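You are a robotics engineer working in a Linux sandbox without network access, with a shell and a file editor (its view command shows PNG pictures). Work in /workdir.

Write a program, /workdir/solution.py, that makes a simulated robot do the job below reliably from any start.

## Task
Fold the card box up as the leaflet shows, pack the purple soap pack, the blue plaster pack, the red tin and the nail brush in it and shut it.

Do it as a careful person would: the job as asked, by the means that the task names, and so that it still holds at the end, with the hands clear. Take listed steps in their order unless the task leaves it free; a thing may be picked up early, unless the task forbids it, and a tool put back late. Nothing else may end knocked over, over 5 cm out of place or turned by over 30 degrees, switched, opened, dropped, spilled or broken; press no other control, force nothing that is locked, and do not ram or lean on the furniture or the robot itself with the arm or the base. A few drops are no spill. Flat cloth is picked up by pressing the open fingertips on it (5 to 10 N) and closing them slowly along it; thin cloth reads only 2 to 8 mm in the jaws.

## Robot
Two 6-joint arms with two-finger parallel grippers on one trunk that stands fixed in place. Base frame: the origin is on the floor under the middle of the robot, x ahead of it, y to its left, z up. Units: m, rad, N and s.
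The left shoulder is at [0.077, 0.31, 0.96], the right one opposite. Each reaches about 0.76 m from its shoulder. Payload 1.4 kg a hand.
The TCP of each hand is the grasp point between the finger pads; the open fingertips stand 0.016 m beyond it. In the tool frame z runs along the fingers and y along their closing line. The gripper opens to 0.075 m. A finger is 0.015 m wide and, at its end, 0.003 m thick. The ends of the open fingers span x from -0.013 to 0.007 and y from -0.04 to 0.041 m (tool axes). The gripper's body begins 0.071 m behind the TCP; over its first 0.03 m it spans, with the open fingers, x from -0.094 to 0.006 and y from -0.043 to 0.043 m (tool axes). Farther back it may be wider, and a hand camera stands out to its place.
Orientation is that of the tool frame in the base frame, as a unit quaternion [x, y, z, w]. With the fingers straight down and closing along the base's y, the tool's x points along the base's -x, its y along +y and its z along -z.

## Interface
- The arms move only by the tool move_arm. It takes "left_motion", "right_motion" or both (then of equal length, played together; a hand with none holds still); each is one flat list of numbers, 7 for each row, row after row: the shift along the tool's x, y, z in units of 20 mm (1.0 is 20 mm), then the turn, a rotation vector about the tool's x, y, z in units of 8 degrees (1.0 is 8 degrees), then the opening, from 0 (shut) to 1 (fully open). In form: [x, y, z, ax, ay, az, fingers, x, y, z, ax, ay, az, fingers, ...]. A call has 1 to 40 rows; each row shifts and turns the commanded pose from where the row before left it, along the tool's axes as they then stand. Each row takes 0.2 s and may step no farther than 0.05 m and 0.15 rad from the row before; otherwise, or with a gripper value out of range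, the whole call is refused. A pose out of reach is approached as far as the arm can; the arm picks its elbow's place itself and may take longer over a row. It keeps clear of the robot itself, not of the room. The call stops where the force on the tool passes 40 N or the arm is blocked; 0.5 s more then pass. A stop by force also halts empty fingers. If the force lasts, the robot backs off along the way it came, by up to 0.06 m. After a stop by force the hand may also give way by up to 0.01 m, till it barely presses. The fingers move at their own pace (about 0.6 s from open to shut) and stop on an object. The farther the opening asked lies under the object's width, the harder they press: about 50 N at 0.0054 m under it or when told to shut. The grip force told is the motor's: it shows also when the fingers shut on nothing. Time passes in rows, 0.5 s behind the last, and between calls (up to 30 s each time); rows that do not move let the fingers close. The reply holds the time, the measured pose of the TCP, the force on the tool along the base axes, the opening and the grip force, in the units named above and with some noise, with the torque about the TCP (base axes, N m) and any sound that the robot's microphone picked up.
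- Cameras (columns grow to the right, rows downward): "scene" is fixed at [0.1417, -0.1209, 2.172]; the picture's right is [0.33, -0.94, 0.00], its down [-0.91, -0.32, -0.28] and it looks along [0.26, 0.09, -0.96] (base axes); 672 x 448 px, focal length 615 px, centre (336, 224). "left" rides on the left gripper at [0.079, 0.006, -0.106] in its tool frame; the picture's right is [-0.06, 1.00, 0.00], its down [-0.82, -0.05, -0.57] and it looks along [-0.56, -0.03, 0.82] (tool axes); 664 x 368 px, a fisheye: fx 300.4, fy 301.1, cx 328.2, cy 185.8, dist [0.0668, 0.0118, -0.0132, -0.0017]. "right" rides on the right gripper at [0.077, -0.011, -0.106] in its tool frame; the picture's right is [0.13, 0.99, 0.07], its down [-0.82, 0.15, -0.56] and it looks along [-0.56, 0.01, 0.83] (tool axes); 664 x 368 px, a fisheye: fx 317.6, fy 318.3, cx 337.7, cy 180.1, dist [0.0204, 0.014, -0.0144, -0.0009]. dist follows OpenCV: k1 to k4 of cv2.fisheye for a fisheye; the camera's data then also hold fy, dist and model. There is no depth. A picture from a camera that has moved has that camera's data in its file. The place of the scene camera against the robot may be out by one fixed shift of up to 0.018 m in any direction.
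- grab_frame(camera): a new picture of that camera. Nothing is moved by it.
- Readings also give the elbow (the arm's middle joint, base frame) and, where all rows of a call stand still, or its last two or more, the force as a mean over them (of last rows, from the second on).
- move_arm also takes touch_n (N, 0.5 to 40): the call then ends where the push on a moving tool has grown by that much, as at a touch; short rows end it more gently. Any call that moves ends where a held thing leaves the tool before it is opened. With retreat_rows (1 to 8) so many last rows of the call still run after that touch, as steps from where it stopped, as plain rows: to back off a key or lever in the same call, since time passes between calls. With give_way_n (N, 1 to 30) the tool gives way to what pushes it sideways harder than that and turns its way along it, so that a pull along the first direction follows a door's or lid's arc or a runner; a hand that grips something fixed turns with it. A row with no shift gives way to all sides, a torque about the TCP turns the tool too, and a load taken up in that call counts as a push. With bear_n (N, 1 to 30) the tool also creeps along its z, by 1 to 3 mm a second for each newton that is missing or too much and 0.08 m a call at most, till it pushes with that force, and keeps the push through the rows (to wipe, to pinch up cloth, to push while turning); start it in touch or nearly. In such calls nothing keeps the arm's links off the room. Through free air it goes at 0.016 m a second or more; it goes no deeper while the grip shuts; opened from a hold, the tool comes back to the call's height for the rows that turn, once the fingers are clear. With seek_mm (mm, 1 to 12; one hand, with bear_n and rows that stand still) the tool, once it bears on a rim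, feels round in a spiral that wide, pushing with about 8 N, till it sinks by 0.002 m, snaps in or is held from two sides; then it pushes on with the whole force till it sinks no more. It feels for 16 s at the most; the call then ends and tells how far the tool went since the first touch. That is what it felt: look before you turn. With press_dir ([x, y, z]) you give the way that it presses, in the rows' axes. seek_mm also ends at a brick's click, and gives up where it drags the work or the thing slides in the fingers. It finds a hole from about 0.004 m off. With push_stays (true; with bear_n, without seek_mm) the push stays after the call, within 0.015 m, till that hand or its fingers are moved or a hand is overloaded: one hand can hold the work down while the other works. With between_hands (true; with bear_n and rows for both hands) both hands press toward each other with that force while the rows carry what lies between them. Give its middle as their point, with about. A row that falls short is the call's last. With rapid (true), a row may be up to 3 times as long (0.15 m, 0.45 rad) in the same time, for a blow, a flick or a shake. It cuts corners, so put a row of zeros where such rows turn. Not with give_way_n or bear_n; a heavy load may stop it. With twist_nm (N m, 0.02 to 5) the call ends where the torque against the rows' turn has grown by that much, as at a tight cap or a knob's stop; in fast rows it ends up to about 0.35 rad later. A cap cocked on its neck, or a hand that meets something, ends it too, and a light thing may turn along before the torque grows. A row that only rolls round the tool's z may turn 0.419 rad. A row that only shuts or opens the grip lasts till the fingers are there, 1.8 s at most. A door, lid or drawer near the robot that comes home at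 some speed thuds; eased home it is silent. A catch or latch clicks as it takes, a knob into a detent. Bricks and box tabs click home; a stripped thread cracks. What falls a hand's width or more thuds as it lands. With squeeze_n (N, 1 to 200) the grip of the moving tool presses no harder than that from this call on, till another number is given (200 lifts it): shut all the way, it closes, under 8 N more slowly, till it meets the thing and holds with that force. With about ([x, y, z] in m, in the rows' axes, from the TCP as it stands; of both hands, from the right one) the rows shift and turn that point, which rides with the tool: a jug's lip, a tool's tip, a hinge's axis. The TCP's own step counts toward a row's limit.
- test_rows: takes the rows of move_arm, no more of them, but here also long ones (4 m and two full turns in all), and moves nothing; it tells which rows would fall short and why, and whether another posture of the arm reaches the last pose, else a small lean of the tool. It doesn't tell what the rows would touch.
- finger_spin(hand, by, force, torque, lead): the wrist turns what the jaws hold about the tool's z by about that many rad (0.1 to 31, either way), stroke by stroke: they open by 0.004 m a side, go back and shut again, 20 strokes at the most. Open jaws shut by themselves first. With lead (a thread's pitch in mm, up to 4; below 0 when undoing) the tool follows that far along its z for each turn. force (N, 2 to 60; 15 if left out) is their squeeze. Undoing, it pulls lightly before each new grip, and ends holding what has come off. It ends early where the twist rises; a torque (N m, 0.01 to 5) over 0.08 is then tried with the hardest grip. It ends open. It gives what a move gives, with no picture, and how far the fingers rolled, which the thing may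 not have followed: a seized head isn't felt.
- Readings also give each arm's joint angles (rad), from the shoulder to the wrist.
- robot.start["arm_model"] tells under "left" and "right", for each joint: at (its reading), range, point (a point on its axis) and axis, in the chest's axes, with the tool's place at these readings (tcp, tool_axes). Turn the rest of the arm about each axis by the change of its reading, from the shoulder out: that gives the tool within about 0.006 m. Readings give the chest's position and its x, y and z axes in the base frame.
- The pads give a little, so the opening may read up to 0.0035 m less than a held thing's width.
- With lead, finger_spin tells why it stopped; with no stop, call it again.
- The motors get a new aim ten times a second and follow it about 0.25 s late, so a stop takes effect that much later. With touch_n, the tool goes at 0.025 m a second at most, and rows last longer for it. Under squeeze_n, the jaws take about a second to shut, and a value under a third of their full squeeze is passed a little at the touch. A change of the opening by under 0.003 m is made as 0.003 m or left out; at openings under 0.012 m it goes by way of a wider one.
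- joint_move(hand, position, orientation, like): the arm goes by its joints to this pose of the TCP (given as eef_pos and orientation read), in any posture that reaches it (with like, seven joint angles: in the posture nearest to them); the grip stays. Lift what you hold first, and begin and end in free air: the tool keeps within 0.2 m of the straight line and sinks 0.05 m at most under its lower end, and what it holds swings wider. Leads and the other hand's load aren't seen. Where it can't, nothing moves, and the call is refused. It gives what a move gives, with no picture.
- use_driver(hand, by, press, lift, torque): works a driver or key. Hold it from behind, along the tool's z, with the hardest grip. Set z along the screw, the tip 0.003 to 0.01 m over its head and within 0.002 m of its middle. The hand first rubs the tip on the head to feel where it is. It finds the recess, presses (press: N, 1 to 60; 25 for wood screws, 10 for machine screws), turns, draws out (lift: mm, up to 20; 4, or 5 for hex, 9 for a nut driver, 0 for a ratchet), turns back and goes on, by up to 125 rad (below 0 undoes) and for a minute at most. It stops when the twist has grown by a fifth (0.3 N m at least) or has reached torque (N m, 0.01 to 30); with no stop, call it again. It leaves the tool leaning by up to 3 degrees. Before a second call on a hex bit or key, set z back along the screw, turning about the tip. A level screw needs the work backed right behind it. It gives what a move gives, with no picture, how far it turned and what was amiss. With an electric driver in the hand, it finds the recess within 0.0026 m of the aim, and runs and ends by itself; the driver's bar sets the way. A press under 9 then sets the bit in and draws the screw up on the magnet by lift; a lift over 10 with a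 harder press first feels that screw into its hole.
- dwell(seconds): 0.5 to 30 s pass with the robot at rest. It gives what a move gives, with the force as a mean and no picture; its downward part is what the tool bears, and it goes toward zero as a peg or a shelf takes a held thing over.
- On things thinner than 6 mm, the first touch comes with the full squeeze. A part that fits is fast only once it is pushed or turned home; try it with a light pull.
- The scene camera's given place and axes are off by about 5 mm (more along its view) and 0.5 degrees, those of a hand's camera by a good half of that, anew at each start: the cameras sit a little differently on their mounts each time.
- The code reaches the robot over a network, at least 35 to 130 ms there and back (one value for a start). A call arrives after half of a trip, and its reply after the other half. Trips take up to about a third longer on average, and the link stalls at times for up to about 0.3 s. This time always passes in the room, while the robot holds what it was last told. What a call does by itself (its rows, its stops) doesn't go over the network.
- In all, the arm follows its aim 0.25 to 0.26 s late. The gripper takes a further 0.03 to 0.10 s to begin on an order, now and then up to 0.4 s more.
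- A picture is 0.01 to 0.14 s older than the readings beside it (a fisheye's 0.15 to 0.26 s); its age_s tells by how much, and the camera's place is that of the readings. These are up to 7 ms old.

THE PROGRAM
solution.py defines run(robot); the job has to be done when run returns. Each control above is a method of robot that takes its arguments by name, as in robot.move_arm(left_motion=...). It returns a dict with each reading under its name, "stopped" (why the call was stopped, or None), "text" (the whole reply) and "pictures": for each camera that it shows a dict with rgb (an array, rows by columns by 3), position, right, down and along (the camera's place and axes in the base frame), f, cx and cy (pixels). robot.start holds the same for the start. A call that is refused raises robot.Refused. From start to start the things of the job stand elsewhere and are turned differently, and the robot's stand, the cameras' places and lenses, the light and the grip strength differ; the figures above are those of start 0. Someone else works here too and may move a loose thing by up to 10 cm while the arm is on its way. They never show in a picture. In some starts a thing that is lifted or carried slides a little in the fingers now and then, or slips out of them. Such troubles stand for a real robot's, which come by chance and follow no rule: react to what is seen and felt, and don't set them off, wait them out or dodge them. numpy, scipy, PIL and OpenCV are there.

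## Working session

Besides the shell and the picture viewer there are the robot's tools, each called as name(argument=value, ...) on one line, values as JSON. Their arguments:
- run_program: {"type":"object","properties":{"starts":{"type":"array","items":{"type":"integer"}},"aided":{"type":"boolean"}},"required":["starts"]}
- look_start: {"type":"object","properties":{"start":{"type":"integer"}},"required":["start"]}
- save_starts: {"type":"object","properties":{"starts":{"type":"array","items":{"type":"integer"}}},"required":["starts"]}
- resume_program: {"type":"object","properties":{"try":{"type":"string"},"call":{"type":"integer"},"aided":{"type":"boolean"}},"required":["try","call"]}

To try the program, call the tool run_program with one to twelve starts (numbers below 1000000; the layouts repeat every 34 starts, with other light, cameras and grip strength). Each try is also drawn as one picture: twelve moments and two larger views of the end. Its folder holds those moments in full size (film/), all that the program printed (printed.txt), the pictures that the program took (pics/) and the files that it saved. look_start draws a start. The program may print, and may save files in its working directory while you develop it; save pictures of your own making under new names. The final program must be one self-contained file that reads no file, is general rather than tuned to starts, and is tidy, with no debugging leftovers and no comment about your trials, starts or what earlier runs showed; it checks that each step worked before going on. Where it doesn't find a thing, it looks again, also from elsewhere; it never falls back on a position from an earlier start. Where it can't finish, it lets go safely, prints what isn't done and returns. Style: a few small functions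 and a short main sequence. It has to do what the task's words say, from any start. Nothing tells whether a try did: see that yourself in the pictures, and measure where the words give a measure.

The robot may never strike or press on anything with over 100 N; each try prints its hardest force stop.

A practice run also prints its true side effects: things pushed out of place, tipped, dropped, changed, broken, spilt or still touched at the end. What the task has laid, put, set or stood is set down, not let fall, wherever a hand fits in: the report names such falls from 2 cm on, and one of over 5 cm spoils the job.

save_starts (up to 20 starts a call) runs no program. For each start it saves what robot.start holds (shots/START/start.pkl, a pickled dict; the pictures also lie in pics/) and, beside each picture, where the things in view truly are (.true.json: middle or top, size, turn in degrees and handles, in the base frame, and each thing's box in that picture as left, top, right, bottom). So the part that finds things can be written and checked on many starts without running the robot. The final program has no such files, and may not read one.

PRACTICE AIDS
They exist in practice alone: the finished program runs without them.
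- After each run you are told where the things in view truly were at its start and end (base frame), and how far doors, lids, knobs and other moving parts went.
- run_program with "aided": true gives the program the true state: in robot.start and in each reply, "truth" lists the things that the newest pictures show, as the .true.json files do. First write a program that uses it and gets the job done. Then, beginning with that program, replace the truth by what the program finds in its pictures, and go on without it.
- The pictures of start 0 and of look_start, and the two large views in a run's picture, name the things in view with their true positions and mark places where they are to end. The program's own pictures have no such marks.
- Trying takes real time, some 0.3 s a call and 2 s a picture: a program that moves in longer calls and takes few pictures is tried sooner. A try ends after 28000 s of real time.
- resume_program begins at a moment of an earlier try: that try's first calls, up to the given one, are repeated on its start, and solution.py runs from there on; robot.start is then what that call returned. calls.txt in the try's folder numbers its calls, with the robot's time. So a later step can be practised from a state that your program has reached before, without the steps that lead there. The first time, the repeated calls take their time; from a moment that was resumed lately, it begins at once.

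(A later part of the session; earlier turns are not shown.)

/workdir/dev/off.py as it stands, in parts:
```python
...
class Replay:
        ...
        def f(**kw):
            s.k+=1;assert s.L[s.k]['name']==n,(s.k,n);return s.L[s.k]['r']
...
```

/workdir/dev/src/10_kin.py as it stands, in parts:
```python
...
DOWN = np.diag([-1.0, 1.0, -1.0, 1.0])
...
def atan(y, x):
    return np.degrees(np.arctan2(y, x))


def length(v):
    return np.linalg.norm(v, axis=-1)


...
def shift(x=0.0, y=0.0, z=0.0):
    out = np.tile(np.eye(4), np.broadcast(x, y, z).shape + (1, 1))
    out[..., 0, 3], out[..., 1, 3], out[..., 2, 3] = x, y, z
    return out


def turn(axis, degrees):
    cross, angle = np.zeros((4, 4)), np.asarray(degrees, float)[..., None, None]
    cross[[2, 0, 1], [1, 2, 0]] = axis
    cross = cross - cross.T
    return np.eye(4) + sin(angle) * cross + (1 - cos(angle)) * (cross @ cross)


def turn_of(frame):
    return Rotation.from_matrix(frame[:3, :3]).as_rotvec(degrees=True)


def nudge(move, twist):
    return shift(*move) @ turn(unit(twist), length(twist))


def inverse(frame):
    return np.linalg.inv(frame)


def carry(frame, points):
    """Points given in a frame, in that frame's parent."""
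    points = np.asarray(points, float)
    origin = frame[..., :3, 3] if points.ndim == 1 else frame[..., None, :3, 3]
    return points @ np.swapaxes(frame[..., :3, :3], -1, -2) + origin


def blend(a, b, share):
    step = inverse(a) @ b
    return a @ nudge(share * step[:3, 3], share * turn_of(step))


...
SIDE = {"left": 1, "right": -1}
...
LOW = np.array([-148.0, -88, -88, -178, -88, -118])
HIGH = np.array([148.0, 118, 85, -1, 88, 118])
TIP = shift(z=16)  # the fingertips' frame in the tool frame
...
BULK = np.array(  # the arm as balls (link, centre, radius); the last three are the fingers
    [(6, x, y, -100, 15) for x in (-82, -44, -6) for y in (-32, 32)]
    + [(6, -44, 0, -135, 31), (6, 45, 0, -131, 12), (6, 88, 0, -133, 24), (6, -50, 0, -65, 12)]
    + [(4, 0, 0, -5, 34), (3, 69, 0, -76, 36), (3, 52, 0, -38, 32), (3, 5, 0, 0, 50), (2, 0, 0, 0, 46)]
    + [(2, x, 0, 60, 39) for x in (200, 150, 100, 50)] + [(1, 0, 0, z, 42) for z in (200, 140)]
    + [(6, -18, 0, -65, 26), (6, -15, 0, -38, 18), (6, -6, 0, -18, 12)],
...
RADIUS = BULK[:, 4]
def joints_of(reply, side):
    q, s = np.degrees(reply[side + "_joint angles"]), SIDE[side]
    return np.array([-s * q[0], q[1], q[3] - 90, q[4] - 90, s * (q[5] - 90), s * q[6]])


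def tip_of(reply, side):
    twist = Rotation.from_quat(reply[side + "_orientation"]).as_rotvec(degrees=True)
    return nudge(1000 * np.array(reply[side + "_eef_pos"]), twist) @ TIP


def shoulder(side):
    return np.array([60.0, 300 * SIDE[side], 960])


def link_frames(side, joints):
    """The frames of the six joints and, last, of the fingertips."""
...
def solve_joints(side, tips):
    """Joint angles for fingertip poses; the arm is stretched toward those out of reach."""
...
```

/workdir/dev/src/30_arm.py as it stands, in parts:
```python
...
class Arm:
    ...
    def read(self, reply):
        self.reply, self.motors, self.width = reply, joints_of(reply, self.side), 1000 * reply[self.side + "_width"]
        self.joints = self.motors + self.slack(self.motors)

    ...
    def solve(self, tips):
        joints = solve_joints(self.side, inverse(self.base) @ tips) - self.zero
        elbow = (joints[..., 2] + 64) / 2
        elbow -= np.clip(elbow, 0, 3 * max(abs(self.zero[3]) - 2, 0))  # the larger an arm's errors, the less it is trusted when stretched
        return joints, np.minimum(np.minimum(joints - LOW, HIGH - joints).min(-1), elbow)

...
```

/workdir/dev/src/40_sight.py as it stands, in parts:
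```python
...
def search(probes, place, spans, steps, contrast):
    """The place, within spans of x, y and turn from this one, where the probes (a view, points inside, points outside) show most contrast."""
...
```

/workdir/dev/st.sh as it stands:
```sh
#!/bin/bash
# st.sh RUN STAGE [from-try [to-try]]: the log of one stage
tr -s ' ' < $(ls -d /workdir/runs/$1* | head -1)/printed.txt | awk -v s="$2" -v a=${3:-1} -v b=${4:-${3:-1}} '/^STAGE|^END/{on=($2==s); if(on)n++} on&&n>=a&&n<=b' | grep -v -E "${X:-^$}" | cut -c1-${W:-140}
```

```bash
cd /workdir/dev; cat > meet.py <<'E'
"""commanded poses at every 'would meet the other arm', and the model's gap there"""
exec(open("/workdir/dev/off.py").read())
import glob
def gap(T):
    b=[np.stack([carry(f[int(x[0])],x[1:4]) for x in BULK]) for f in (link_frames(h,solve_joints(h,T[h]@TIP)) for h in SIDE)]
    D=length(b[0][:,None]-b[1][None])-RADIUS[:,None]-RADIUS[None];i,j=np.unravel_index(D.argmin(),D.shape);return round(D.min()),int(i),int(j)
for d in sorted(glob.glob('/workdir/runs/0[6-9]*')):
    try: log=pickle.load(open(d+'/log.pkl','rb'))
    except Exception: continue
    if not any('other arm' in l['r'].get('text','') for l in log): continue
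    T={h:tip_of(log[0]['r'],h)@inverse(TIP) for h in SIDE};ok={h:True for h in SIDE}
    for n,l in enumerate(log[1:],1):
        kw=l['kw']
        if l['name']=='joint_move': T[kw['hand']]=nudge(1000*np.array(kw['position']),Rotation.from_quat(kw['orientation']).as_rotvec(degrees=True));ok[kw['hand']]=True
        if l['name']!='move_arm': continue
        m=re.search(r"(\w+) hand out of reach.*?\(row (\d+)(.*?)short by ([\d.]+) m",l['r']['text'])
        R={h:np.reshape(kw.get(h+'_motion',[]),(-1,7)) for h in SIDE}
        for k in range(max(map(len,R.values()))):
            P=dict(T)
            for h in SIDE:
                if len(R[h]): T[h]=T[h]@nudge(R[h][k,:3]*20,R[h][k,3:6]*8)
            if m and k+1==int(m[2]):
                if 'other arm' in m[3] and all(ok.values()):
                    h=m[1];s=min(1,1000*float(m[4])/max(length((T[h]-P[h])[:3,3]),1));M={a:tip_of(l['r'],a)@inverse(TIP) for a in SIDE}
                    C=T|{h:blend(T[h],P[h],s)}
                    print(os.path.basename(d),n,h,'before',gap(P),'at',gap(C),'full',gap(T),'other measured',gap(M|{h:C[h]}),'both measured',gap(M))
                ok={h:False for h in SIDE if len(R[h])}|{h:ok[h] for h in SIDE if not len(R[h])};break
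        if l['r']['stopped']: ok={h:False for h in SIDE}
E
./py meet.py
```

```text
064_start16 74 right before (16, 13, 11) at (0, 13, 11) full (-2, 13, 11) other measured (3, 13, 11) both measured (3, 13, 11)
085_start108 380 right before (45, 18, 11) at (45, 18, 11) full (45, 18, 11) other measured (47, 18, 11) both measured (45, 18, 11)
090_start110 678 right before (6, 11, 8) at (3, 11, 8) full (-8, 11, 8) other measured (21, 11, 8) both measured (27, 11, 8)
091_start102 206 right before (27, 17, 11) at (27, 17, 11) full (26, 14, 11) other measured (26, 17, 11) both measured (28, 17, 11)
092_start102 228 right before (32, 17, 11) at (31, 17, 11) full (27, 17, 11) other measured (31, 17, 11) both measured (43, 18, 11)
092_start113 242 left before (38, 11, 17) at (38, 11, 17) full (36, 11, 14) other measured (49, 11, 17) both measured (50, 11, 17)
092_start113 263 left before (36, 11, 17) at (35, 11, 17) full (35, 11, 17) other measured (48, 11, 17) both measured (50, 11, 17)
```

```bash
cd /workdir/dev; W=170 ./st.sh 092_start112 2 | head -40; echo; W=170 ./st.sh 092_start131 15 | head -30;  W=170 ./st.sh 092_start113 4 | head -20
```

```text
STAGE 2 raise_side s+ t188 #93 box=409,-84/-14
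 ASIDE plas 661,30/69
 chose draw_near l <<run_path>.Arm object at 0x7f7c78dede80> 110 50 0 0 sc13 0s
 look #127 moved 1,-1/0 z747.0 err 0,0/-0.0 1s
 draw_near #128 |l 165,246,4 e-10,-6,-15 F-4,2,2 w15.9
 chose draw_near l <<run_path>.Arm object at 0x7f7c78dede80> 110 50 0 0 sc13 0s
 look #150 moved 0,0/-0 z747.0 err 0,0/-0.0 1s
 draw_near #151 plas=675,30,755/-112 |l 164,245,4 e-11,-6,-15 F-4,2,2 w15.9
 chose draw_near l <<run_path>.Arm object at 0x7f7c78dede80> 110 50 0 0 sc13 0s
 look #173 moved 0,-1/0 z747.0 err 0,0/0.0 1s
 draw_near #174 |l 165,246,4 e-11,-6,-15 F-4,2,2 w15.9
fold ('side', 1): no hand can carry the plaster pack
 look #195 moved -2,3/0 z747.8 err -3,3/0.4 1s

STAGE 15 tip_over ba t1379 #615 box=414,-49/11 fr=90 ri=84 in=96 s+=89 e++=90 e+-=90 s-=89 w-=1 e-+=92 e--=90
 SLIDE 421,-52/11 > 420,-60/2
 ASIDE plas 545,323/-0
 chose draw_near l <<run_path>.Arm object at 0x7f669bbede80> 170 5 0 0 sc14 0s
 look #620 moved 2,1/0 z746.5 err 1,-1/0.2 1s
 draw_near #621 plas=443,340,751/0 |l 104,374,19 e0,-3,0 F-1,1,-4 w16.4
 chose draw_near l <<run_path>.Arm object at 0x7f669bbede80> 180 5 0 0 sc14 0s
 look #643 moved 0,0/-0 z746.6 err 1,-1/0.1 1s
 >> #644 heard: thud
 draw_near #644 plas=103,166,87/-164t92 |l 1,391,10 e-16,-1,-8 F0,1,2 w16.0
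 lift #645 plas=117,171,82/2t90 |l -2,390,57 e-3,-1,-3 F0,0,2 w16.0
 travel #646 plas=117,171,82/72t90 |l -9,514,262 e-3,-1,-1 F0,0,0 w16.0
 travel #648 plas=117,171,82/117t90 |l -74,261,264 e-1,1,3 F0,0,-2 w75.0
 travel #651 plas=117,171,82/29t90 |l -27,422,265 e-4,0,3 F0,0,-2 w75.0
 travel #654 plas=117,171,82/82t90 |l -8,513,266 e-3,-2,4 F1,0,-2 w75.0
 travel #655 plas=117,171,82/132t90 |r -150,-124,262 e0,-1,3 F0,0,-2 w74.8
 travel #658 plas=117,171,82/92t90 |r -169,-284,263 e-1,0,3 F0,0,-3 w74.8
 travel #661 plas=117,171,82/109t90 |r -184,-373,263 e0,1,4 F1,0,-2 w74.8
 travel #662 plas=117,171,82/112t90 |l 59,279,282 e-4,2,3 F1,-1,-2 w75.0
 travel #665 plas=117,171,82/-67t90 |l 77,492,283 e-1,0,4 F1,0,-2 w75.0
 travel #668 plas=117,171,82/91t90 |l -5,515,267 e1,0,4 F0,0,-2 w75.0
 travel #669 plas=117,171,82/-82t90 |r -33,-189,278 e-1,-1,4 F1,0,-2 w74.8
 travel #672 plas=117,171,82/-58t90 |r -100,-388,278 e0,-1,5 F1,0,-2 w74.8
 travel #675 plas=117,171,82/125t90 |r -182,-377,264 e1,-4,5 F1,0,-3 w74.8
 travel #676 plas=117,171,82/111t90 |l -96,145,270 e1,-1,5 F0,-1,-2 w75.0
 travel #679 plas=117,171,82/-70t90 |l 37,344,271 e0,-1,4 F1,0,-2 w75.0
 travel #682 plas=117,171,82/-59t90 |l -5,515,267 e1,0,5 F0,0,-2 w75.0
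 travel #683 plas=117,171,82/-89t90 |r -124,-10,268 e2,1,7 F1,1,-3 w74.8
 travel #686 plas=117,171,82/89t90 |r -82,-239,268 e-1,1,6 F1,0,-3 w74.8
 travel #689 plas=117,171,82/-66t90 |r -182,-375,265 e1,-2,6 F1,0,-4 w74.8
STAGE 4 flatten s- 148 t568 #234 box=472,-31/17 s+=82 e++=1 e+-=-1 s-=49 w-=46 e-+=1
 chose flatten l 25 20 40 0 sc14 pin 0,-110,2 2s
 look #239 moved 5,0/0 z743.4 err -1,-1/-0.2 1s
 press #240 |r -3,-107,11 e-3,3,-2 F0,-1,2 w1.7
 press #241 |r -2,-108,2 e-2,2,0 F-1,-1,-11 w1.4
 >> #242 left hand out of reach, approached as far as the arm can: row 36 (row 36: the arm would meet the other arm; short by 0.022 m and 0.052 rad)
fold ('side', -1): the left hand fell short
 withdraw #243 |l -130,1,78 e1,-1,-1 F0,0,0 w19.9
 >> #244 left hand out of reach, approached as far as the arm can: row 1 (row 1: the arm would meet the other arm; short by 0.025 m and 0.017 rad)
 withdraw #244 |l -130,1,77 e0,0,0 F0,-1,-5 w31.1
 withdraw #245 |r -4,-99,6 e-2,9,4 F0,0,-4 w21.6
 withdraw #246 box=474,-39/17 |r -9,-125,80 e-3,5,-3 F-1,-1,0 w75.0
 withdraw #247 |l -130,0,80 e0,-1,3 F0,0,-2 w51.5
 withdraw #248 |l -145,2,156 e4,2,-3 F-1,0,1 w75.0
 look #255 moved -4,-8/-0 z743.6 s+~82 s-~52 w-~48 err -4,-1/-0.8 1s
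```

```bash
cd /workdir/dev; cat src/47_table.py; sed -n 60,95p src/45_items.py; sed -n 60,107p src/65_survey.py; cat off.py; ls ../runs/092_start131/pics | tail -3
```

```text
# ---------------------------------------------------------------- the table

SHEET = turn(Y, -63)  # the leaflet's face from its foot: x up the page, y across it
PAGE = np.array([[0, -210, -60], [297, 210, 0]])
WIDTH = 1270  # of the table's top, short of its rims


class Table:
    """The table's front edge, its ends along that, and the leaflet that stands on it."""

    def __init__(self, views, height):
        def border(inset):
            up, across = np.linspace(inset, 297 - inset, 12), np.linspace(inset - 210, 210 - inset, 16)
            return carry(SHEET, [(x, y, 0) for x, y in [*product(up, across[[0, -1]]), *product(up[[0, -1]], across)]])

        def brink(view, inside, change):
            alike = length((inside - table_colour(view, height))[..., :2]) < 0.2
            return alike * np.minimum(change[..., GREEN], 0.2 + change[..., BRIGHT]) / 0.2

        self.leaflet = search([(view, border(7), border(-10)) for view in views], shift(700, 0, height), (220, 300, 48), (12, 12, 4),
                              lambda view, inside, d: np.minimum(-d[..., GREEN], 0.2 + d[..., BRIGHT]) / 0.2)
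        line = np.linspace(-550 * Y, 450 * Y, 80)
        self.edge = search([(view, line + 8 * X, line - 16 * X) for view in views], shift(270, 0, height), (150, 0, 20), (10, 1, 2), brink)
        self.find_ends(views)

    def find_ends(self, views):
        """How far the table goes to the left and right: to where its green stops."""
        points = carry(self.edge, ground((200, 0, 0), (180, 900), 10))
        off = np.array([np.hypot(*tints(view, points)[:2]) for view in views])
        stops = []
        for outward in (off[..., 90:], off[..., 90::-1]):
            green = outward[..., :-2] < 0.16
            stops.append(gaussian_filter((green & (outward[..., 2:] > outward[..., :-2] + 0.07)).sum((0, 1)) / (green.sum((0, 1)) + 10), 1))
        left = max(range(400, 861, 10), key=lambda y: stops[0][y // 10] + stops[1][(WIDTH - y) // 10])
        self.ends = left, WIDTH - left

    def margin(self, points):
        """How far these points are within the table's rim."""
        x, y, _ = np.moveaxis(carry(inverse(self.edge), points), -1, 0)
        return np.min([x, self.ends[0] - y, self.ends[1] + y], axis=0)

    def takes(self, card, places):
        """Whether the blank, with these points, can be slid through these places: well on the table, clear of leaflet and robot."""
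        gaps = self.distance(carry(places, card)).min(-1)
        clear = gaps[-1] > 25 and gaps.min() > min(gaps[0] - 2, 15) and carry(places[-1], card)[:, 0].min() > PLATE[0] - 10
        return clear and self.margin(carry(places[-1], [0 * Y, 80 * Y])).min() > 45

    def distance(self, points):
        """How far these points are from the leaflet."""
        local = carry(inverse(self.leaflet @ SHEET), points)
        return length(local - np.clip(local, *PAGE))
            counts = np.bincount(labels[95:145, 95:145].ravel())[1:]
            if not counts.any():
                continue
            support = ((points[labels == 1 + np.argmax(counts)] - eye)[:, :2] @ COMPASS).max(0)
            low = 12 if self.name == "tin" else 0  # only its lid is red
            support = 2 + np.minimum(*(support * (1 - z / (eye[2] - self.place[2, 3])) for z in (low, TALL - 1)))
            width = support + np.roll(support, 180)
            yaw = np.argmin(width + 1.2 * np.roll(width, -90))
            size = np.array([width[yaw], width[yaw - 90]])
            if (abs(size - KINDS[self.name][0]) < (12, 9)).all():
                self.place, self.size = shift(*eye[:2] + COMPASS @ support / 180, self.place[2, 3]) @ turn(Z, yaw), size
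                return True
        return False

    def seek_in_box(self, view, place):
        """Whether it lies in the box at this place; there, the brush shows by its bright bristles."""
        points = carry(place, ground(TALL / 2 * Z, (90, 74), 2))
        green, warm, bright = tints(view, points)
        pale = (bright > np.median(bright) + 0.4) & (warm < np.median(warm) - 0.15) & (warm > 0.1)
        own = pale if self.name == "nail brush" else self.test(green, warm, bright)
        core = cv2.erode(cv2.dilate(np.uint8(own), np.ones((5, 5))), np.ones((15, 15)), borderValue=0) > 0
        if core.any():
            self.place, self.packed = shift(*points[core].mean(0) - TALL / 2 * Z), True
        return self.packed

    @property
    def wide(self):
        """How far the jaws open to go over it."""
        return min(self.size[1] + 34, JAW)

    def top(self):
        return carry(self.place, [(*self.size * share, TALL) for share in product((-0.5, 0, 0.5), repeat=2)])

    def distance(self, points):
        local, corner = carry(inverse(self.place), points), np.r_[self.size, 2 * TALL] / 2
        return length(local - np.clip(local, -corner, corner))

    for joints in survey_postures(bench, arm, 12):
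        bench.travel(arm, arm.tip(joints), JAW)
        bench.robot.dwell(seconds=0.5)
        view = bench.snap(arm)
        starts = bench.place, seek_card([view], bench.place, {}, (60, 60, 12), 20)
        count, pose, doubt = max((align(view, start) for start in starts), key=lambda fit: fit[0])
        if count > SURE:
            shots.append((view, pose, np.linalg.cholesky(inverse(doubt + np.diag(np.repeat((0.5, 0.1), 3) ** 2))).T))
            errors = least_squares(misses, errors, loss="soft_l1", max_nfev=12).x
            arm.correct(errors * spread)
    bench.park(arm)
    return len(shots) > 8 and np.percentile(abs(misses(errors)), 90) < 4


def survey(bench):
    """Find the blank and calibrate both arms on it; start again if it is moved meanwhile."""
    for _ in range(3):
        find_flat(bench)
        with suppress(Trouble, bench.robot.Refused):
            bench.park()
            if all(calibrate(bench, arm) for arm in bench.arms) and all(agreement([bench.snap(arm)], bench.place, {}) > SURE for arm in bench.arms):
                return
        bench.withdraw()
    raise Trouble("the hands' cameras don't agree on the blank")


def find_items(bench, items):
    """Look for these items from above, from more places if that doesn't show them all."""
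    points = ground((500, 0, bench.table.edge[2, 3] + TALL / 2), (350, 750), 4)
    free = card_distance(points, bench.frames(place=bench.place)) > 10
    free &= (bench.table.distance(points) > 10) & (carry(inverse(bench.table.edge), points)[..., 0] > 0)
    views = [bench.snap(None)]
    for bearings, lean in (((-25, 15), 0), ((-10, 25), 25), ((-45, 0), 15)):
        for arm in bench.arms:
            for bearing in bearings:
                bench.travel(arm, arm.tip(TUCKED + (bearing * SIDE[arm.side], 0, 0, -lean, 0, 0)), JAW)
                bench.robot.dwell(seconds=0.5)
                views.append(bench.snap(arm))
            bench.park(arm)
        bench.table.find_ends(views)
        items = [item for item in items if not (item.seek(views, points, free) and item.measure(views, stacked(bench.place, bench.angles)))]
        items = [item for item in items if not (bench.latched and item.seek_in_box(views[0], bench.place))]
        if not items:
            return
    for item in items:
        item.place = None
    raise Trouble(f"the {items[0].name} isn't in sight")
"""offline helpers: loads src + pictures"""
import glob,json,pickle,sys,time,os
for f in sorted(glob.glob('/workdir/dev/src/[1-7]*.py')): exec(compile(open(f).read(),f,'exec'))
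np.set_printoptions(suppress=True,precision=1,linewidth=220)
def pic(f):
    d=json.load(open(f[:-4]+'.json'));d=d.get('camera',d) if isinstance(d.get('camera'),dict) else d
    d={k:np.array(v) if isinstance(v,list) else v for k,v in d.items()};d['rgb']=cv2.imread(f)[...,::-1].copy();return d
def shot(n):
    s=pickle.load(open(f'/workdir/shots/{n}/start.pkl','rb'))
    return s,{t['name']:t for f in glob.glob(f'/workdir/shots/{n}/pics/*.true.json') for t in json.load(open(f))['things']}
def yaw(p): return atan(p[1,0],p[0,0])
def wrap(a): return (a+180)%360-180
def draw(view,pose,frames,reach=3,k=2):
    im=cv2.resize(view.lens['rgb'][...,::-1],None,fx=k,fy=k,interpolation=cv2.INTER_CUBIC);d=view.match(pose,frames,reach)[1].dev
    for m,n,o,t,i in zip(d['middle'],d['normal'],d['offset'],d['trust'],d['inner']):
        P=lambda u:tuple(int(v) for v in np.clip((u+.5)*k,-9999,9999))
        if t>0: cv2.line(im,P(m),P(m+n*o),(255,255,255),1)
        cv2.circle(im,P(m),1,((255,0,0) if i else (0,0,255)) if t>0 else ((255,255,0) if i else (0,0,0)),-1)
    return im
def sheet(ims,cols=2,scale=1):
    h=max(i.shape[0] for i in ims);w=max(i.shape[1] for i in ims);M=np.zeros((h*-(-len(ims)//cols),w*cols,3),np.uint8)
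    for k,i in enumerate(ims): M[k//cols*h:k//cols*h+i.shape[0],k%cols*w:k%cols*w+i.shape[1]]=i
    cv2.imwrite('/workdir/v/m.png',cv2.resize(M,None,fx=scale,fy=scale,interpolation=cv2.INTER_AREA))
def replay(d):
    """the calls of a run, with their pictures"""
    L=pickle.load(open(d+'/log.pkl','rb'));F=sorted(glob.glob(d+'/pics/*.png'),key=lambda f:int(os.path.basename(f).split('_')[0]))
    S=[f for f in F if '/000_' in f];F=[f for f in F if f not in S]
    for f in S*('scene' in L[0]['r']['pictures'] and 'left' in L[0]['r']['pictures']): L[0]['r']['pictures'][f[:-4].split('_')[-1]]['rgb']=cv2.imread(f)[...,::-1].copy()
    for l,f in zip([l for l in L if l['name']=='grab_frame'][::-1],F[::-1]): l['r']['pictures'][l['kw']['camera']]['rgb']=cv2.imread(f)[...,::-1].copy();l['file']=f
    return L
def bench_of(n):
    from types import SimpleNamespace as NS
    s,T=shot(n);b=Bench(NS(start=s));t=T['card box'];b.place=shift(*1000*np.array(t['centre']))@turn(Z,t['yaw'])
    b.table=Table.__new__(Table);b.table.leaflet,b.table.edge=pickle.load(open(f'/workdir/shots/{n}/table.pkl','rb'))
    for it,nm in zip(b.items,('purple soap pack','blue plaster pack','red tin','nail brush')):
        t=T.get(nm)
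        if t: it.place,it.size=shift(*1000*np.array(t['centre'][:2]),1000*t['foot_top_z'][0])@turn(Z,t['yaw']),1000*np.array(t['size'][:2])
    if n==1: b.table.edge=shift(255,0,b.table.edge[2,3])@turn(Z,-9)
    b.table.ends=pickle.load(open(f'/workdir/shots/{n}/ends.pkl','rb'))
    return b
class Replay:
    class Refused(Exception): pass
    def __init__(s,L,k=0): s.L,s.k,s.start=L,k,L[k]['r']
    def __getattr__(s,n):
        def f(**kw):
            s.k+=1;assert s.L[s.k]['name']==n,(s.k,n);return s.L[s.k]['r']
        return f
def restored(d,call,L=None):
    L=L or replay(d);SN=pickle.load(open(d+'/state.pkl','rb'))[0];S=pickle.loads(SN[call]);k=call-(min(SN) if 'RESUMED' in open(d+'/printed.txt').read(200) else 0)
    r=Replay(L,k);r.start=next(l['r'] for l in L[k::-1] if 'left_width' in l['r']);b=Bench(r);b.place,b.angles,b.scene=S['place'],S['angles'],S['scene'];b.table=Table.__new__(Table);vars(b.table).update(S['table']);vars(b).update(S['extra'])
    for o,x in zip(b.items+b.arms,S['items']+S['arms']): vars(o).update(x)
    return b,S
def looks(d):
    d=glob.glob(f'/workdir/runs/{d}*')[0] if d[0]!='/' else d;L=replay(d);out=pickle.load(open(d+'/state.pkl','rb'))[1];S=pickle.loads(next(iter(pickle.load(open(d+'/state.pkl','rb'))[0].values()))) if out else 0
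    for l in out:
        l['pics']=[x['r']['pictures'][x['kw']['camera']] for x in L[l['call']-2:l['call']+1]];l['run']=d.split('/')[-1];l['z']=S['table']['edge'][2,3]+HALF
    return out
def views_of(l):
    V=[View(p) for p in l['pics']]
    for v,p in zip(V,l['poses']): v.pose=p
    return V
994_left.png
998_right.json
998_right.png
```

```bash
cd /workdir/dev; cp ../solution.py /tmp/sol092.py; (cat src/10_kin.py; cat <<'E'

import pickle
def balls(h,j):
    f=link_frames(h,j);return np.stack([carry(f[int(x[0])],x[1:4]) for x in BULK],axis=-2)
def sample(h,rng):
    while True:
        x,y,z=rng.uniform((280,-230,715),(620,230,1020));z=715+(z-715)*rng.choice([.3,1])
        b=atan(y-shoulder(h)[1],x-60)
        j=solve_joints(h,shift(x,y,z)@turn(Z,b)@turn(-Y,rng.uniform(-15,100))@turn(X,rng.uniform(-60,60))@turn(Z,rng.uniform(-115,115))@DOWN)
        if np.minimum(j-LOW,HIGH-j).min()>1 and j[2]>-68 and (length(np.maximum(balls(h,j)-(180,np.inf,895),0))-RADIUS).min()>10: return j
def run(robot):
    rng=np.random.default_rng(int(robot.start['left_eef_pos'][0]*1e4));J0={h:joints_of(robot.start,h) for h in SIDE};out=[]
    while len(out)<1300:
        a,b=rng.permutation(list(SIDE));ja,jb=sample(a,rng),sample(b,rng)
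        P=np.linspace(J0[b],jb,101);g=(length(balls(b,P)[:,:,None]-balls(a,ja))-RADIUS[:,None]-RADIUS).min((1,2))
        if g.min()>45 or g[0]<100: continue
        s=np.argmax(g<90)/100
        Pa=np.linspace(J0[a],ja,11);Pb=J0[b]+np.r_[np.linspace(0,s,9),np.linspace(s,1,23)[1:]][:,None]*(jb-J0[b])
        def rows(h,P):
            T=link_frames(h,P)[-1];T[0]=tip_of(robot.start,h);T=T@inverse(TIP)
            return [[*d[:3,3]/20,*turn_of(d)/8,jaw] for d in inverse(T[:-1])@T[1:]]
        jaw=0.0;z=[[0]*6+[jaw]]
        try: r=robot.test_rows(**{a+'_motion':np.ravel(rows(a,Pa)+z*30).tolist(),b+'_motion':np.ravel(z*10+rows(b,Pb)).tolist()})['text']
        except robot.Refused as e: r='REFUSED '+str(e)
        out.append((a,b,ja,Pb,r))
        if len(out)<6: print(r[:700])
    pickle.dump(out,open('meet.pkl','wb'));print(' '*3000)
E
) > ../solution.py; head -20 src/10_kin.py
```

```text
import re
from collections import namedtuple
from contextlib import suppress
from functools import partial
from itertools import product

import cv2
import numpy as np
from scipy.ndimage import gaussian_filter
from scipy.optimize import least_squares
from scipy.spatial.transform import Rotation


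class Trouble(Exception):
    """A step went wrong."""


# ---------------------------------------------------------------- poses (mm, degrees; single or stacked)

X, Y, Z = np.eye(3)
```

run_program(starts=[102,112], aided=true)

```text
start 102: the program ran to its end; ended at 113 s after 1300 calls; force stops 0; side effects: none; picture: runs/093_start102/film.png
truly, at the start (base frame, m): card box middle [0.513, -0.048, 0.739], turned 149.0 degrees; purple soap pack middle [0.472, 0.4, 0.749], turned -174.0 degrees; card box inside top [0.512, -0.05, 0.74], turned 149.0 degrees; blue plaster pack middle [0.566, -0.459, 0.747], turned 21.0 degrees; red tin middle [0.585, -0.35, 0.748], turned 84.0 degrees; nail brush middle [0.613, 0.372, 0.749], turned 67.0 degrees; card box right side middle [0.408, 0.015, 0.739], turned to 0.0 degrees (shut 90.0, open 0.0); card box right front ear middle [0.463, 0.107, 0.739], turned to -0.0 degrees (shut 90.0, open 0.0); card box right back ear middle [0.354, -0.077, 0.739], turned to 0.0 degrees (shut 90.0, open 0.0); card box lid flap middle [0.356, -0.311, 0.739], turned to 0.0 degrees (shut 90.0, open 0.0); card box front wall middle [0.568, 0.044, 0.739], turned to -0.0 degrees (shut 90.0, open 0.0); card box wall top middle [0.583, 0.069, 0.739], turned to -0.0 degrees (shut 90.0, open 0.0); card box inner wall middle [0.597, 0.093, 0.739], turned to -0.0 degrees (shut 90.0, open 0.0); card box right lid wing middle [0.308, -0.173, 0.739], turned to 0.0 degrees (shut 90.0, open 0.0); card box back wall middle [0.458, -0.14, 0.739], turned to -0.0 degrees (shut 90.0, open 0.0); card box lid middle [0.406, -0.228, 0.739], turned to -0.0 degrees (shut 90.0, open 0.0)
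truly, at the end (base frame, m): card box middle [0.513, -0.048, 0.739], turned 149.0 degrees; purple soap pack middle [0.472, 0.4, 0.749], turned -174.0 degrees; card box inside top [0.512, -0.05, 0.74], turned 149.0 degrees; blue plaster pack middle [0.566, -0.459, 0.747], turned 21.0 degrees; red tin middle [0.585, -0.35, 0.748], turned 84.0 degrees; nail brush middle [0.613, 0.372, 0.749], turned 67.0 degrees; card box right side middle [0.408, 0.015, 0.739], turned to 0.0 degrees (shut 90.0, open 0.0); card box right front ear middle [0.463, 0.107, 0.739], turned to -0.0 degrees (shut 90.0, open 0.0); card box right back ear middle [0.354, -0.077, 0.739], turned to 0.0 degrees (shut 90.0, open 0.0); card box lid flap middle [0.356, -0.311, 0.739], turned to 0.0 degrees (shut 90.0, open 0.0); card box front wall middle [0.568, 0.044, 0.739], turned to -0.0 degrees (shut 90.0, open 0.0); card box wall top middle [0.583, 0.069, 0.739], turned to -0.0 degrees (shut 90.0, open 0.0); card box inner wall middle [0.597, 0.093, 0.739], turned to -0.0 degrees (shut 90.0, open 0.0); card box right lid wing middle [0.308, -0.173, 0.739], turned to 0.0 degrees (shut 90.0, open 0.0); card box back wall middle [0.458, -0.14, 0.739], turned to -0.0 degrees (shut 90.0, open 0.0); card box lid middle [0.406, -0.228, 0.739], turned to -0.0 degrees (shut 90.0, open 0.0)
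truly, parts that move: card box right side turns from 90 (shut) to 0 (open) degrees: 0 at the start, 0 to 0 on the way, 0 at the end; card box right front ear turns from 90 (shut) to 0 (open) degrees: -0 at the start, -0 to -0 on the way, -0 at the end; card box right back ear turns from 90 (shut) to 0 (open) degrees: 0 at the start, 0 to 0 on the way, 0 at the end; card box lid flap turns from 90 (shut) to 0 (open) degrees: 0 at the start, 0 to 0 on the way, 0 at the end; card box front wall turns from 90 (shut) to 0 (open) degrees: -0 at the start, -0 to -0 on the way, -0 at the end; card box wall top turns from 90 (shut) to 0 (open) degrees: -0 at the start, -0 to -0 on the way, -0 at the end; card box inner wall turns from 90 (shut) to 0 (open) degrees: -0 at the start, -0 to -0 on the way, -0 at the end; card box right lid wing turns from 90 (shut) to 0 (open) degrees: 0 at the start, 0 to 0 on the way, 0 at the end

start 112: the program ran to its end; ended at 121 s after 1300 calls; force stops 0; side effects: none; picture: runs/093_start112/film.png
truly, at the start (base frame, m): card box middle [0.409, -0.084, 0.747], turned -14.0 degrees; purple soap pack middle [0.583, -0.408, 0.758], turned -152.0 degrees; card box inside top [0.409, -0.082, 0.749], turned -14.0 degrees; blue plaster pack middle [0.674, 0.03, 0.755], turned -112.0 degrees; red tin middle [0.41, -0.442, 0.755], turned 3.0 degrees; nail brush middle [0.627, 0.281, 0.758], turned -150.0 degrees; card box wall top middle [0.377, -0.216, 0.747], turned to -0.0 degrees (shut 90.0, open 0.0); card box front wall middle [0.384, -0.188, 0.747], turned to -0.0 degrees (shut 90.0, open 0.0); card box inner wall middle [0.37, -0.243, 0.747], turned to -0.0 degrees (shut 90.0, open 0.0); card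 box left front ear middle [0.265, -0.159, 0.747], turned to -0.0 degrees (shut 90.0, open 0.0); card box left side middle [0.29, -0.055, 0.747], turned to 0.0 degrees (shut 90.0, open 0.0); card box right front ear middle [0.502, -0.217, 0.747], turned to -0.0 degrees (shut 90.0, open 0.0); card box right side middle [0.528, -0.112, 0.747], turned to 0.0 degrees (shut 90.0, open 0.0); card box back wall middle [0.434, 0.021, 0.747], turned to -0.0 degrees (shut 90.0, open 0.0); card box left back ear middle [0.316, 0.049, 0.747], turned to 0.0 degrees (shut 90.0, open 0.0); card box left lid wing middle [0.351, 0.149, 0.747], turned to 0.0 degrees (shut 90.0, open 0.0)
truly, at the end (base frame, m): card box middle [0.409, -0.084, 0.747], turned -14.0 degrees; purple soap pack middle [0.583, -0.408, 0.758], turned -152.0 degrees; card box inside top [0.409, -0.082, 0.749], turned -14.0 degrees; blue plaster pack middle [0.674, 0.03, 0.755], turned -112.0 degrees; red tin middle [0.41, -0.442, 0.755], turned 3.0 degrees; nail brush middle [0.627, 0.281, 0.758], turned -150.0 degrees; card box wall top middle [0.377, -0.216, 0.747], turned to -0.0 degrees (shut 90.0, open 0.0); card box front wall middle [0.384, -0.188, 0.747], turned to -0.0 degrees (shut 90.0, open 0.0); card box inner wall middle [0.37, -0.243, 0.747], turned to -0.0 degrees (shut 90.0, open 0.0); card box left front ear middle [0.265, -0.159, 0.747], turned to -0.0 degrees (shut 90.0, open 0.0); card box left side middle [0.29, -0.055, 0.747], turned to 0.0 degrees (shut 90.0, open 0.0); card box right front ear middle [0.502, -0.217, 0.747], turned to -0.0 degrees (shut 90.0, open 0.0); card box right side middle [0.528, -0.112, 0.747], turned to 0.0 degrees (shut 90.0, open 0.0); card box back wall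 middle [0.434, 0.021, 0.747], turned to -0.0 degrees (shut 90.0, open 0.0); card box left back ear middle [0.316, 0.049, 0.747], turned to 0.0 degrees (shut 90.0, open 0.0); card box left lid wing middle [0.351, 0.149, 0.747], turned to 0.0 degrees (shut 90.0, open 0.0)
truly, parts that move: card box wall top turns from 90 (shut) to 0 (open) degrees: -0 at the start, -0 to -0 on the way, -0 at the end; card box front wall turns from 90 (shut) to 0 (open) degrees: -0 at the start, -0 to -0 on the way, -0 at the end; card box inner wall turns from 90 (shut) to 0 (open) degrees: -0 at the start, -0 to -0 on the way, -0 at the end; card box left front ear turns from 90 (shut) to 0 (open) degrees: -0 at the start, -0 to -0 on the way, -0 at the end; card box left side turns from 90 (shut) to 0 (open) degrees: 0 at the start, 0 to 0 on the way, 0 at the end; card box right front ear turns from 90 (shut) to 0 (open) degrees: -0 at the start, -0 to -0 on the way, -0 at the end; card box right side turns from 90 (shut) to 0 (open) degrees: 0 at the start, 0 to 0 on the way, 0 at the end; card box back wall turns from 90 (shut) to 0 (open) degrees: -0 at the start, -0 to -0 on the way, -0 at the end
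```

```bash
cd /workdir/dev; cp /tmp/sol092.py ../solution.py; head -c 1500 ../runs/093_start102/printed.txt; cat > meet2.py <<'E'
exec(open("/workdir/dev/src/10_kin.py").read())
import pickle,glob,collections
np.set_printoptions(suppress=True,precision=1,linewidth=220)
S=sum((pickle.load(open(f,'rb')) for f in glob.glob('/workdir/runs/093*/meet.pkl')),[])
C=collections.Counter();HIT=[];FREE=[]
for a,b,ja,Pb,r in S:
    m=re.search(r"(left|right).*?\(row (\d+): (.*?); short by ([\d.]+) m and ([\d.]+) rad",r)
    k=int(m[2])-10 if m else 31;C[m and (m[1]==b,m[3][:50])]+=1
    if k<1: continue
    o=lambda j:(ja,j) if a=='left' else (j,ja)
    FREE+=[o(j) for j in Pb[8:k]]
    if m and m[1]==b and 'other arm' in m[3]:
        T=link_frames(b,Pb[k-1:k+1])[-1]@inverse(TIP);s=min(1,1000*float(m[4])/length((T[1]-T[0])[:3,3]))
        HIT.append((o(Pb[k]+s*(Pb[k-1]-Pb[k])),o(Pb[k]),s))
def balls(h,j,B=BULK):
    f=link_frames(h,j);return np.stack([carry(f[int(x[0])],x[1:4]) for x in B],axis=-2)
def gaps(J,B=BULK):
    J=np.array(J);return length(balls('left',J[:,0],B)[:,:,None]-balls('right',J[:,1],B)[:,None])-B[:,4,None]-B[:,4]
if __name__=='__main__':
    print(C);g=gaps([h[0] for h in HIT]);g1=gaps([h[1] for h in HIT]).min((1,2));f=gaps(FREE).min((1,2))
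    q=(0,1,5,25,50,75,95,99,100);print('at',np.percentile(g.min((1,2)),q),'full',np.percentile(g1,q),'free',np.percentile(f,q),'s',np.percentile([h[2] for h in HIT],q))
    P=collections.defaultdict(list)
    for x in g: P[tuple(sorted(map(int,np.unravel_index(x.argmin(),x.shape))))].append(x.min())
    print(*(f'{k}:{len(v)} {np.percentile(v,(0,50,100)).round()}' for k,v in sorted(P.items()) if len(v)>12 or max(v)>22),sep='; ')
E
./py meet2.py
```

```text
every row is in reach
right hand would fall short: row 26, 27, 28, 29, 30, 31, 32, 33, 34, 35, 36, 37, 38, 39, 40 (row 26: the arm would meet the other arm; short by 0.004 m and 0.017 rad; another posture of the arm reaches the last pose)
right hand would fall short: row 26, 27, 28, 29, 30, 31, 32, 33, 34, 35, 36, 37, 38, 39, 40 (row 26: the arm would meet the other arm; short by 0.004 m and 0.0 rad; another posture of the arm reaches the last pose)
right hand would fall short: row 34, 35, 36, 37, 38, 39, 40 (row 34: the arm would meet the other arm; short by 0.012 m and 0.035 rad; another posture of the arm reaches the last pose)
right hand would fall short: row 27, 28, 29, 30, 31, 32, 33, 34, 35, 36, 37, 38, 39, 40 (row 27: the arm would meet the other arm; short by 0.014 m and 0.035 rad; another posture of the arm reaches the last pose)
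                                                                                                                                                                                                                                                                                                                                                                                                                                                                                                                                                                                                                                                                        Counter({(True, 'the arm would meet the other arm'): 1774, None: 826})
at [-39.8 -30.4 -21.8  -7.7   3.8  19.8  34.1  43.8  79.7] full [-44.9 -32.8 -25.4 -12.3  -1.6  14.5  28.5  40.6  77. ] free [-45.2 -22.4  -6.6  23.4  45.2  67.2  87.   89.5 143.2] s [0.1 0.2 0.3 0.5 0.8 1.  1.  1.  1. ]
(0, 10):7 [ 0. 21. 36.]; (0, 11):84 [-11.  10.  36.]; (0, 12):15 [ 4. 24. 30.]; (0, 13):40 [-5. 20. 37.]; (0, 15):3 [11. 18. 29.]; (0, 16):4 [17. 23. 29.]; (0, 17):4 [ 4. 21. 37.]; (0, 18):6 [23. 44. 80.]; (0, 21):15 [-35. -19.  11.]; (0, 22):13 [-23.  -6.  19.]; (0, 23):17 [-16.   6.  24.]; (1, 5):6 [-14.   4.  25.]; (1, 10):7 [ 3. 14. 26.]; (1, 11):84 [-14.  12.  32.]; (1, 12):18 [ 2. 24. 38.]; (1, 13):33 [-9. 19. 31.]; (1, 14):2 [42. 45. 49.]; (1, 15):5 [17. 26. 26.]; (1, 16):5 [ 8. 22. 26.]; (1, 17):3 [10. 27. 33.]; (1, 18):6 [20. 45. 74.]; (1, 21):24 [-30. -13.  25.]; (1, 22):14 [-29. -11.   8.]; (1, 23):29 [-18.   8.  36.]; (2, 10):1 [23. 23. 23.]; (2, 11):11 [13. 23. 39.]; (2, 12):1 [36. 36. 36.]; (2, 13):3 [19. 25. 30.]; (2, 16):1 [29. 29. 29.]; (3, 11):13 [-1. 19. 30.]; (3, 13):4 [19. 24. 33.]; (3, 14):1 [62. 62. 62.]; (3, 17):1 [33. 33. 33.];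 (3, 18):1 [22. 22. 22.]; (3, 23):10 [ 0. 11. 31.]; (4, 8):16 [-25. -17.  17.]; (4, 11):19 [-18.  10.  31.]; (4, 12):5 [21. 24. 32.]; (4, 13):4 [14. 23. 29.]; (4, 15):1 [30. 30. 30.]; (4, 17):1 [26. 26. 26.]; (4, 18):4 [22. 26. 37.]; (4, 23):6 [-11.  13.  28.]; (5, 8):14 [-30. -10.  23.]; (5, 10):1 [37. 37. 37.]; (5, 11):25 [-18.  24.  32.]; (5, 12):2 [-1. 15. 31.]; (5, 13):6 [-2. 21. 35.]; (5, 18):2 [32. 39. 47.]; (6, 8):27 [-40. -24.  -8.]; (8, 8):6 [-27. -12.  30.]; (8, 10):14 [-18. -11.  16.]; (8, 11):74 [-24. -15.  54.]; (8, 13):34 [-29. -10.  25.]; (8, 18):6 [-4. 24. 32.]; (8, 21):17 [-34. -11.  19.]; (8, 23):14 [-22.   6.  31.]; (9, 11):16 [-6. 13. 32.]; (9, 12):2 [17. 23. 30.]; (9, 13):7 [ 1. 14. 26.]; (9, 17):1 [31. 31. 31.]; (10, 11):50 [-12.  -2.  10.]; (10, 18):4 [20. 23. 29.]; (10, 22):4 [-1.  9. 32.]; (10, 23):22 [ 0. 24. 42.]; (11, 11):70 [-12.  -3.  26.]; (11, 12):23 [-14.  -2.  13.]; (11, 13):101 [-17.  -0.  20.]; (11, 14):11 [ 4. 15. 42.]; (11, 16):34 [-13.  -2.  25.]; (11, 17):24 [-10.  10.  44.]; (11, 18):22 [ 3. 25. 59.]; (11, 19):5 [ 3.  9. 24.]; (11, 21):16 [-4. 33. 42.]; (11, 22):32 [-17.  25.  39.]; (11, 23):96 [-19.  21.  49.]; (12, 13):15 [-10.   3.  12.]; (12, 14):2 [13. 29. 44.]; (12, 22):3 [13. 21. 27.]; (12, 23):18 [-8. 14. 32.]; (13, 17):5 [-12.   2.  27.]; (13, 18):5 [28. 31. 37.]; (13, 21):2 [30. 33. 36.]; (13, 22):11 [-4. 13. 36.]; (13, 23):33 [-3. 28. 39.]; (14, 17):1 [43. 43. 43.]; (14, 22):1 [72. 72. 72.]; (15, 18):2 [31. 33. 36.]; (15, 23):4 [11. 20. 31.]; (16, 22):1 [31. 31. 31.]; (16, 23):8 [18. 24. 38.]; (17, 18):2 [27. 27. 27.]; (17, 23):8 [29. 39. 63.]
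```

```bash
cd /workdir/dev; cat > meet3.py <<'E'
exec(open("/workdir/dev/meet2.py").read().split("if __name__")[0])
import sys
f=gaps(FREE).min((1,2));FR=np.array(FREE)[f<70][::2]
J=np.concatenate([[h[0] for h in HIT],[h[1] for h in HIT],FR]);n=len(HIT);kind=np.r_[np.zeros(n),np.ones(n),2*np.ones(len(FR))]
F=[np.stack(link_frames(h,J[:,i]),1) for i,h in enumerate(SIDE)]
def model(B,jac=False):
    L=B[:,0].astype(int);P=[np.einsum('nkij,kj->nki',f[:,L,:3,:3],B[:,1:4])+f[:,L,:3,3] for f in F]
    D=np.sqrt(np.maximum((P[0]**2).sum(-1)[:,:,None]+(P[1]**2).sum(-1)[:,None]-2*P[0]@P[1].transpose(0,2,1),0))-B[:,4,None]-B[:,4]
    i,j=np.unravel_index(D.reshape(len(J),-1).argmin(1),D.shape[1:]);N=np.arange(len(J));g=D[N,i,j]
    if not jac: return g,i,j
    u=P[0][N,i]-P[1][N,j];u/=length(u)[:,None];A=np.zeros((len(J),len(B),4))
    A[N,i]+=np.c_[np.einsum('ni,nij->nj',u,F[0][N,L[i],:3,:3]),-np.ones(len(J))];A[N,j]+=np.c_[-np.einsum('ni,nij->nj',u,F[1][N,L[j],:3,:3]),-np.ones(len(J))]
    return g,A.reshape(len(J),-1)
def res(g): return np.where(kind==0,g-np.clip(g,0,6),np.where(kind==1,np.maximum(g,0),np.minimum(g,0)))
def fit(B,its=25):
    for _ in range(its):
        g,A=model(B,1);r=res(g);A=A[r!=0];r=r[r!=0];B=B.copy();B[:,1:]-=.8*np.linalg.solve(A.T@A+2*np.eye(A.shape[1]),A.T@r).reshape(-1,4)
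    return B
def show(B):
    g=model(B)[0];q=(0,1,5,50,95,99,100);print(len(B),round((res(g)**2).sum()),'at',np.percentile(g[:n],q),'free',np.percentile(g[2*n:],q[:3]),flush=True)
if __name__=='__main__':
  B=np.r_[BULK,[(2,40,0,100,40),(2,0,30,30,50),(2,0,-30,30,50),(6,0,0,0,20)]];B=fit(B);show(B)
  out={}
  while len(B)>9:
    c=[(res(model(np.delete(B,k,0))[0])**2).sum() for k in range(len(B))];B=fit(np.delete(B,np.argmin(c),0),10);show(B);out[len(B)]=B
  pickle.dump(out,open('/tmp/guard.pkl','wb'))
  for k in (18,13): print(out[k].round().astype(int).tolist())
E
time ./py meet3.py
```

```text
Traceback (most recent call last):
  File "/workdir/dev/meet3.py", line 22, in <module>
    B=np.r_[BULK,[(2,40,0,100,40),(2,0,30,30,50),(2,0,-30,30,50),(6,0,0,0,20)]];B=fit(B);show(B)
                                                                                  ~~~^^^
  File "/workdir/dev/meet3.py", line 17, in fit
    g,A=model(B,1);r=res(g);A=A[r!=0];r=r[r!=0];B=B.copy();B[:,1:]-=.8*np.linalg.solve(A.T@A+2*np.eye(A.shape[1]),A.T@r).reshape(-1,4)
        ~~~~~^^^^^
  File "/workdir/dev/meet3.py", line 7, in model
    L=B[:,0].astype(int);P=[np.einsum('nkij,kj->nki',f[:,L,:3,:3],B[:,1:4])+f[:,L,:3,3] for f in F]
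                            ~~~~~~~~~~~~~~~~~~~~~~~~~~~~~~~~~~~~~~~~~~~~~~~^~~~~~~~~~~~
ValueError: operands could not be broadcast together with shapes (18998,28,3) (28,18998,3) 

real	0m2.711s
user	0m1.540s
sys	0m1.133s
```

```bash
cd /workdir/dev; sed -i 's/+f\[:,L,:3,3\]/+f[:,L][...,:3,3]/' meet3.py; time ./py meet3.py
```

```text
28 33711 at [-14.3  -8.   -5.6   1.9  10.8  15.3  21.6] free [-11.5  -3.1   1.9]
27 28838 at [-10.3  -7.3  -5.2   1.9  10.1  14.6  22.2] free [-11.8  -2.6   2.3]
26 26878 at [-9.9 -7.2 -4.9  1.9 10.1 14.2 22.5] free [-11.3  -2.7   2.3]
25 25599 at [-10.1  -7.2  -4.9   1.9   9.9  13.7  22.1] free [-10.5  -2.6   2.4]
24 25386 at [-11.2  -7.2  -5.    1.9   9.9  13.7  21.5] free [-11.2  -2.6   2.5]
23 25628 at [-11.   -7.2  -5.    1.9   9.9  13.9  21.5] free [-11.   -2.7   2.5]
22 26262 at [-10.3  -7.4  -5.    1.8   9.9  13.8  21.8] free [-10.6  -2.7   2.5]
21 28454 at [-10.2  -7.4  -5.3   1.8  10.2  15.   21.9] free [-11.1  -2.7   2.4]
20 29325 at [-10.9  -7.6  -5.2   1.8  10.4  14.7  22. ] free [-10.9  -2.7   2.3]
19 31421 at [-12.5  -8.   -5.4   1.9  10.5  14.7  22.3] free [-12.5  -3.    2.4]
18 35274 at [-12.8  -8.4  -5.8   1.9  10.8  15.7  21.6] free [-12.8  -3.4   2.2]
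17 41127 at [-19.1  -9.   -5.9   1.8  10.9  16.8  35.3] free [-15.8  -3.6   2.1]
16 46128 at [-20.6  -9.   -6.2   2.   11.4  16.9  32.1] free [-17.2  -3.9   2.1]
15 50327 at [-20.1  -9.9  -6.4   2.2  11.4  17.   34. ] free [-16.9  -4.2   2. ]
14 56717 at [-16.  -10.3  -7.    2.2  11.6  17.5  46. ] free [-15.5  -4.5   1.9]
13 65189 at [-16.7 -10.9  -7.1   2.   12.5  18.4  49. ] free [-15.3  -4.8   1.9]
12 69038 at [-22.2 -13.6  -7.2   2.1  12.4  18.2  37.1] free [-22.2  -4.9   1.9]
11 91598 at [-27.3 -15.4  -8.5   1.8  13.7  20.4  50.8] free [-27.3  -5.3   1.5]
10 126526 at [-26.5 -16.5  -9.3   1.6  15.6  23.8  51.4] free [-26.1  -6.7   0.9]
9 174298 at [-25.4 -17.  -11.4   1.3  18.   24.8  48.4] free [-25.4  -8.2  -0.5]
[[6, -92, -53, -76, 7], [6, -93, 49, -74, 7], [6, -51, -60, -58, 6], [6, -55, 64, -63, 6], [6, 0, -63, -72, 4], [6, 4, 60, -72, 5], [6, -45, 0, -174, 36], [6, 90, 0, -135, 9], [3, 66, 0, -76, 35], [3, 65, 0, -55, 33], [3, 1, 0, -6, 50], [2, 203, 0, 61, 44], [2, 122, -2, 60, 38], [1, -5, 1, 237, 57], [6, 0, -40, -3, 5], [2, 34, 20, 54, 58], [2, 24, -35, 49, 50], [6, -5, 41, -5, 5]]
[[6, -86, -52, -74, 10], [6, -86, 55, -71, 9], [6, -10, -63, -65, 7], [6, -5, 66, -76, 4], [6, -45, 0, -174, 36], [6, 91, 1, -136, 9], [3, 63, 1, -69, 40], [3, 1, 0, -6, 51], [2, 172, -2, 63, 42], [6, 0, -37, -3, 6], [2, 26, 15, 47, 68], [2, 16, -25, 40, 61], [6, -7, 42, -13, 7]]
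real	1m25.439s
user	1m11.945s
sys	0m13.471s
```

```bash
cd /workdir/dev; cp ../runs/093_start102/solution.py /tmp/samp.py 2>/dev/null || ls ../runs/093_start102; ls /tmp/samp.py
```

```text
/tmp/samp.py
```

```bash
cd /workdir/dev; sed -e 's/^    while len(out)<1300:/    robot.move_arm(left_motion=[0]*21,right_motion=[0]*21)\n    while len(out)<2200:/' -e 's/g.min()>45/g.min()>60/' /tmp/samp.py > ../solution.py; grep -c "left_motion=\[0\]" ../solution.py
```

```text
1
```

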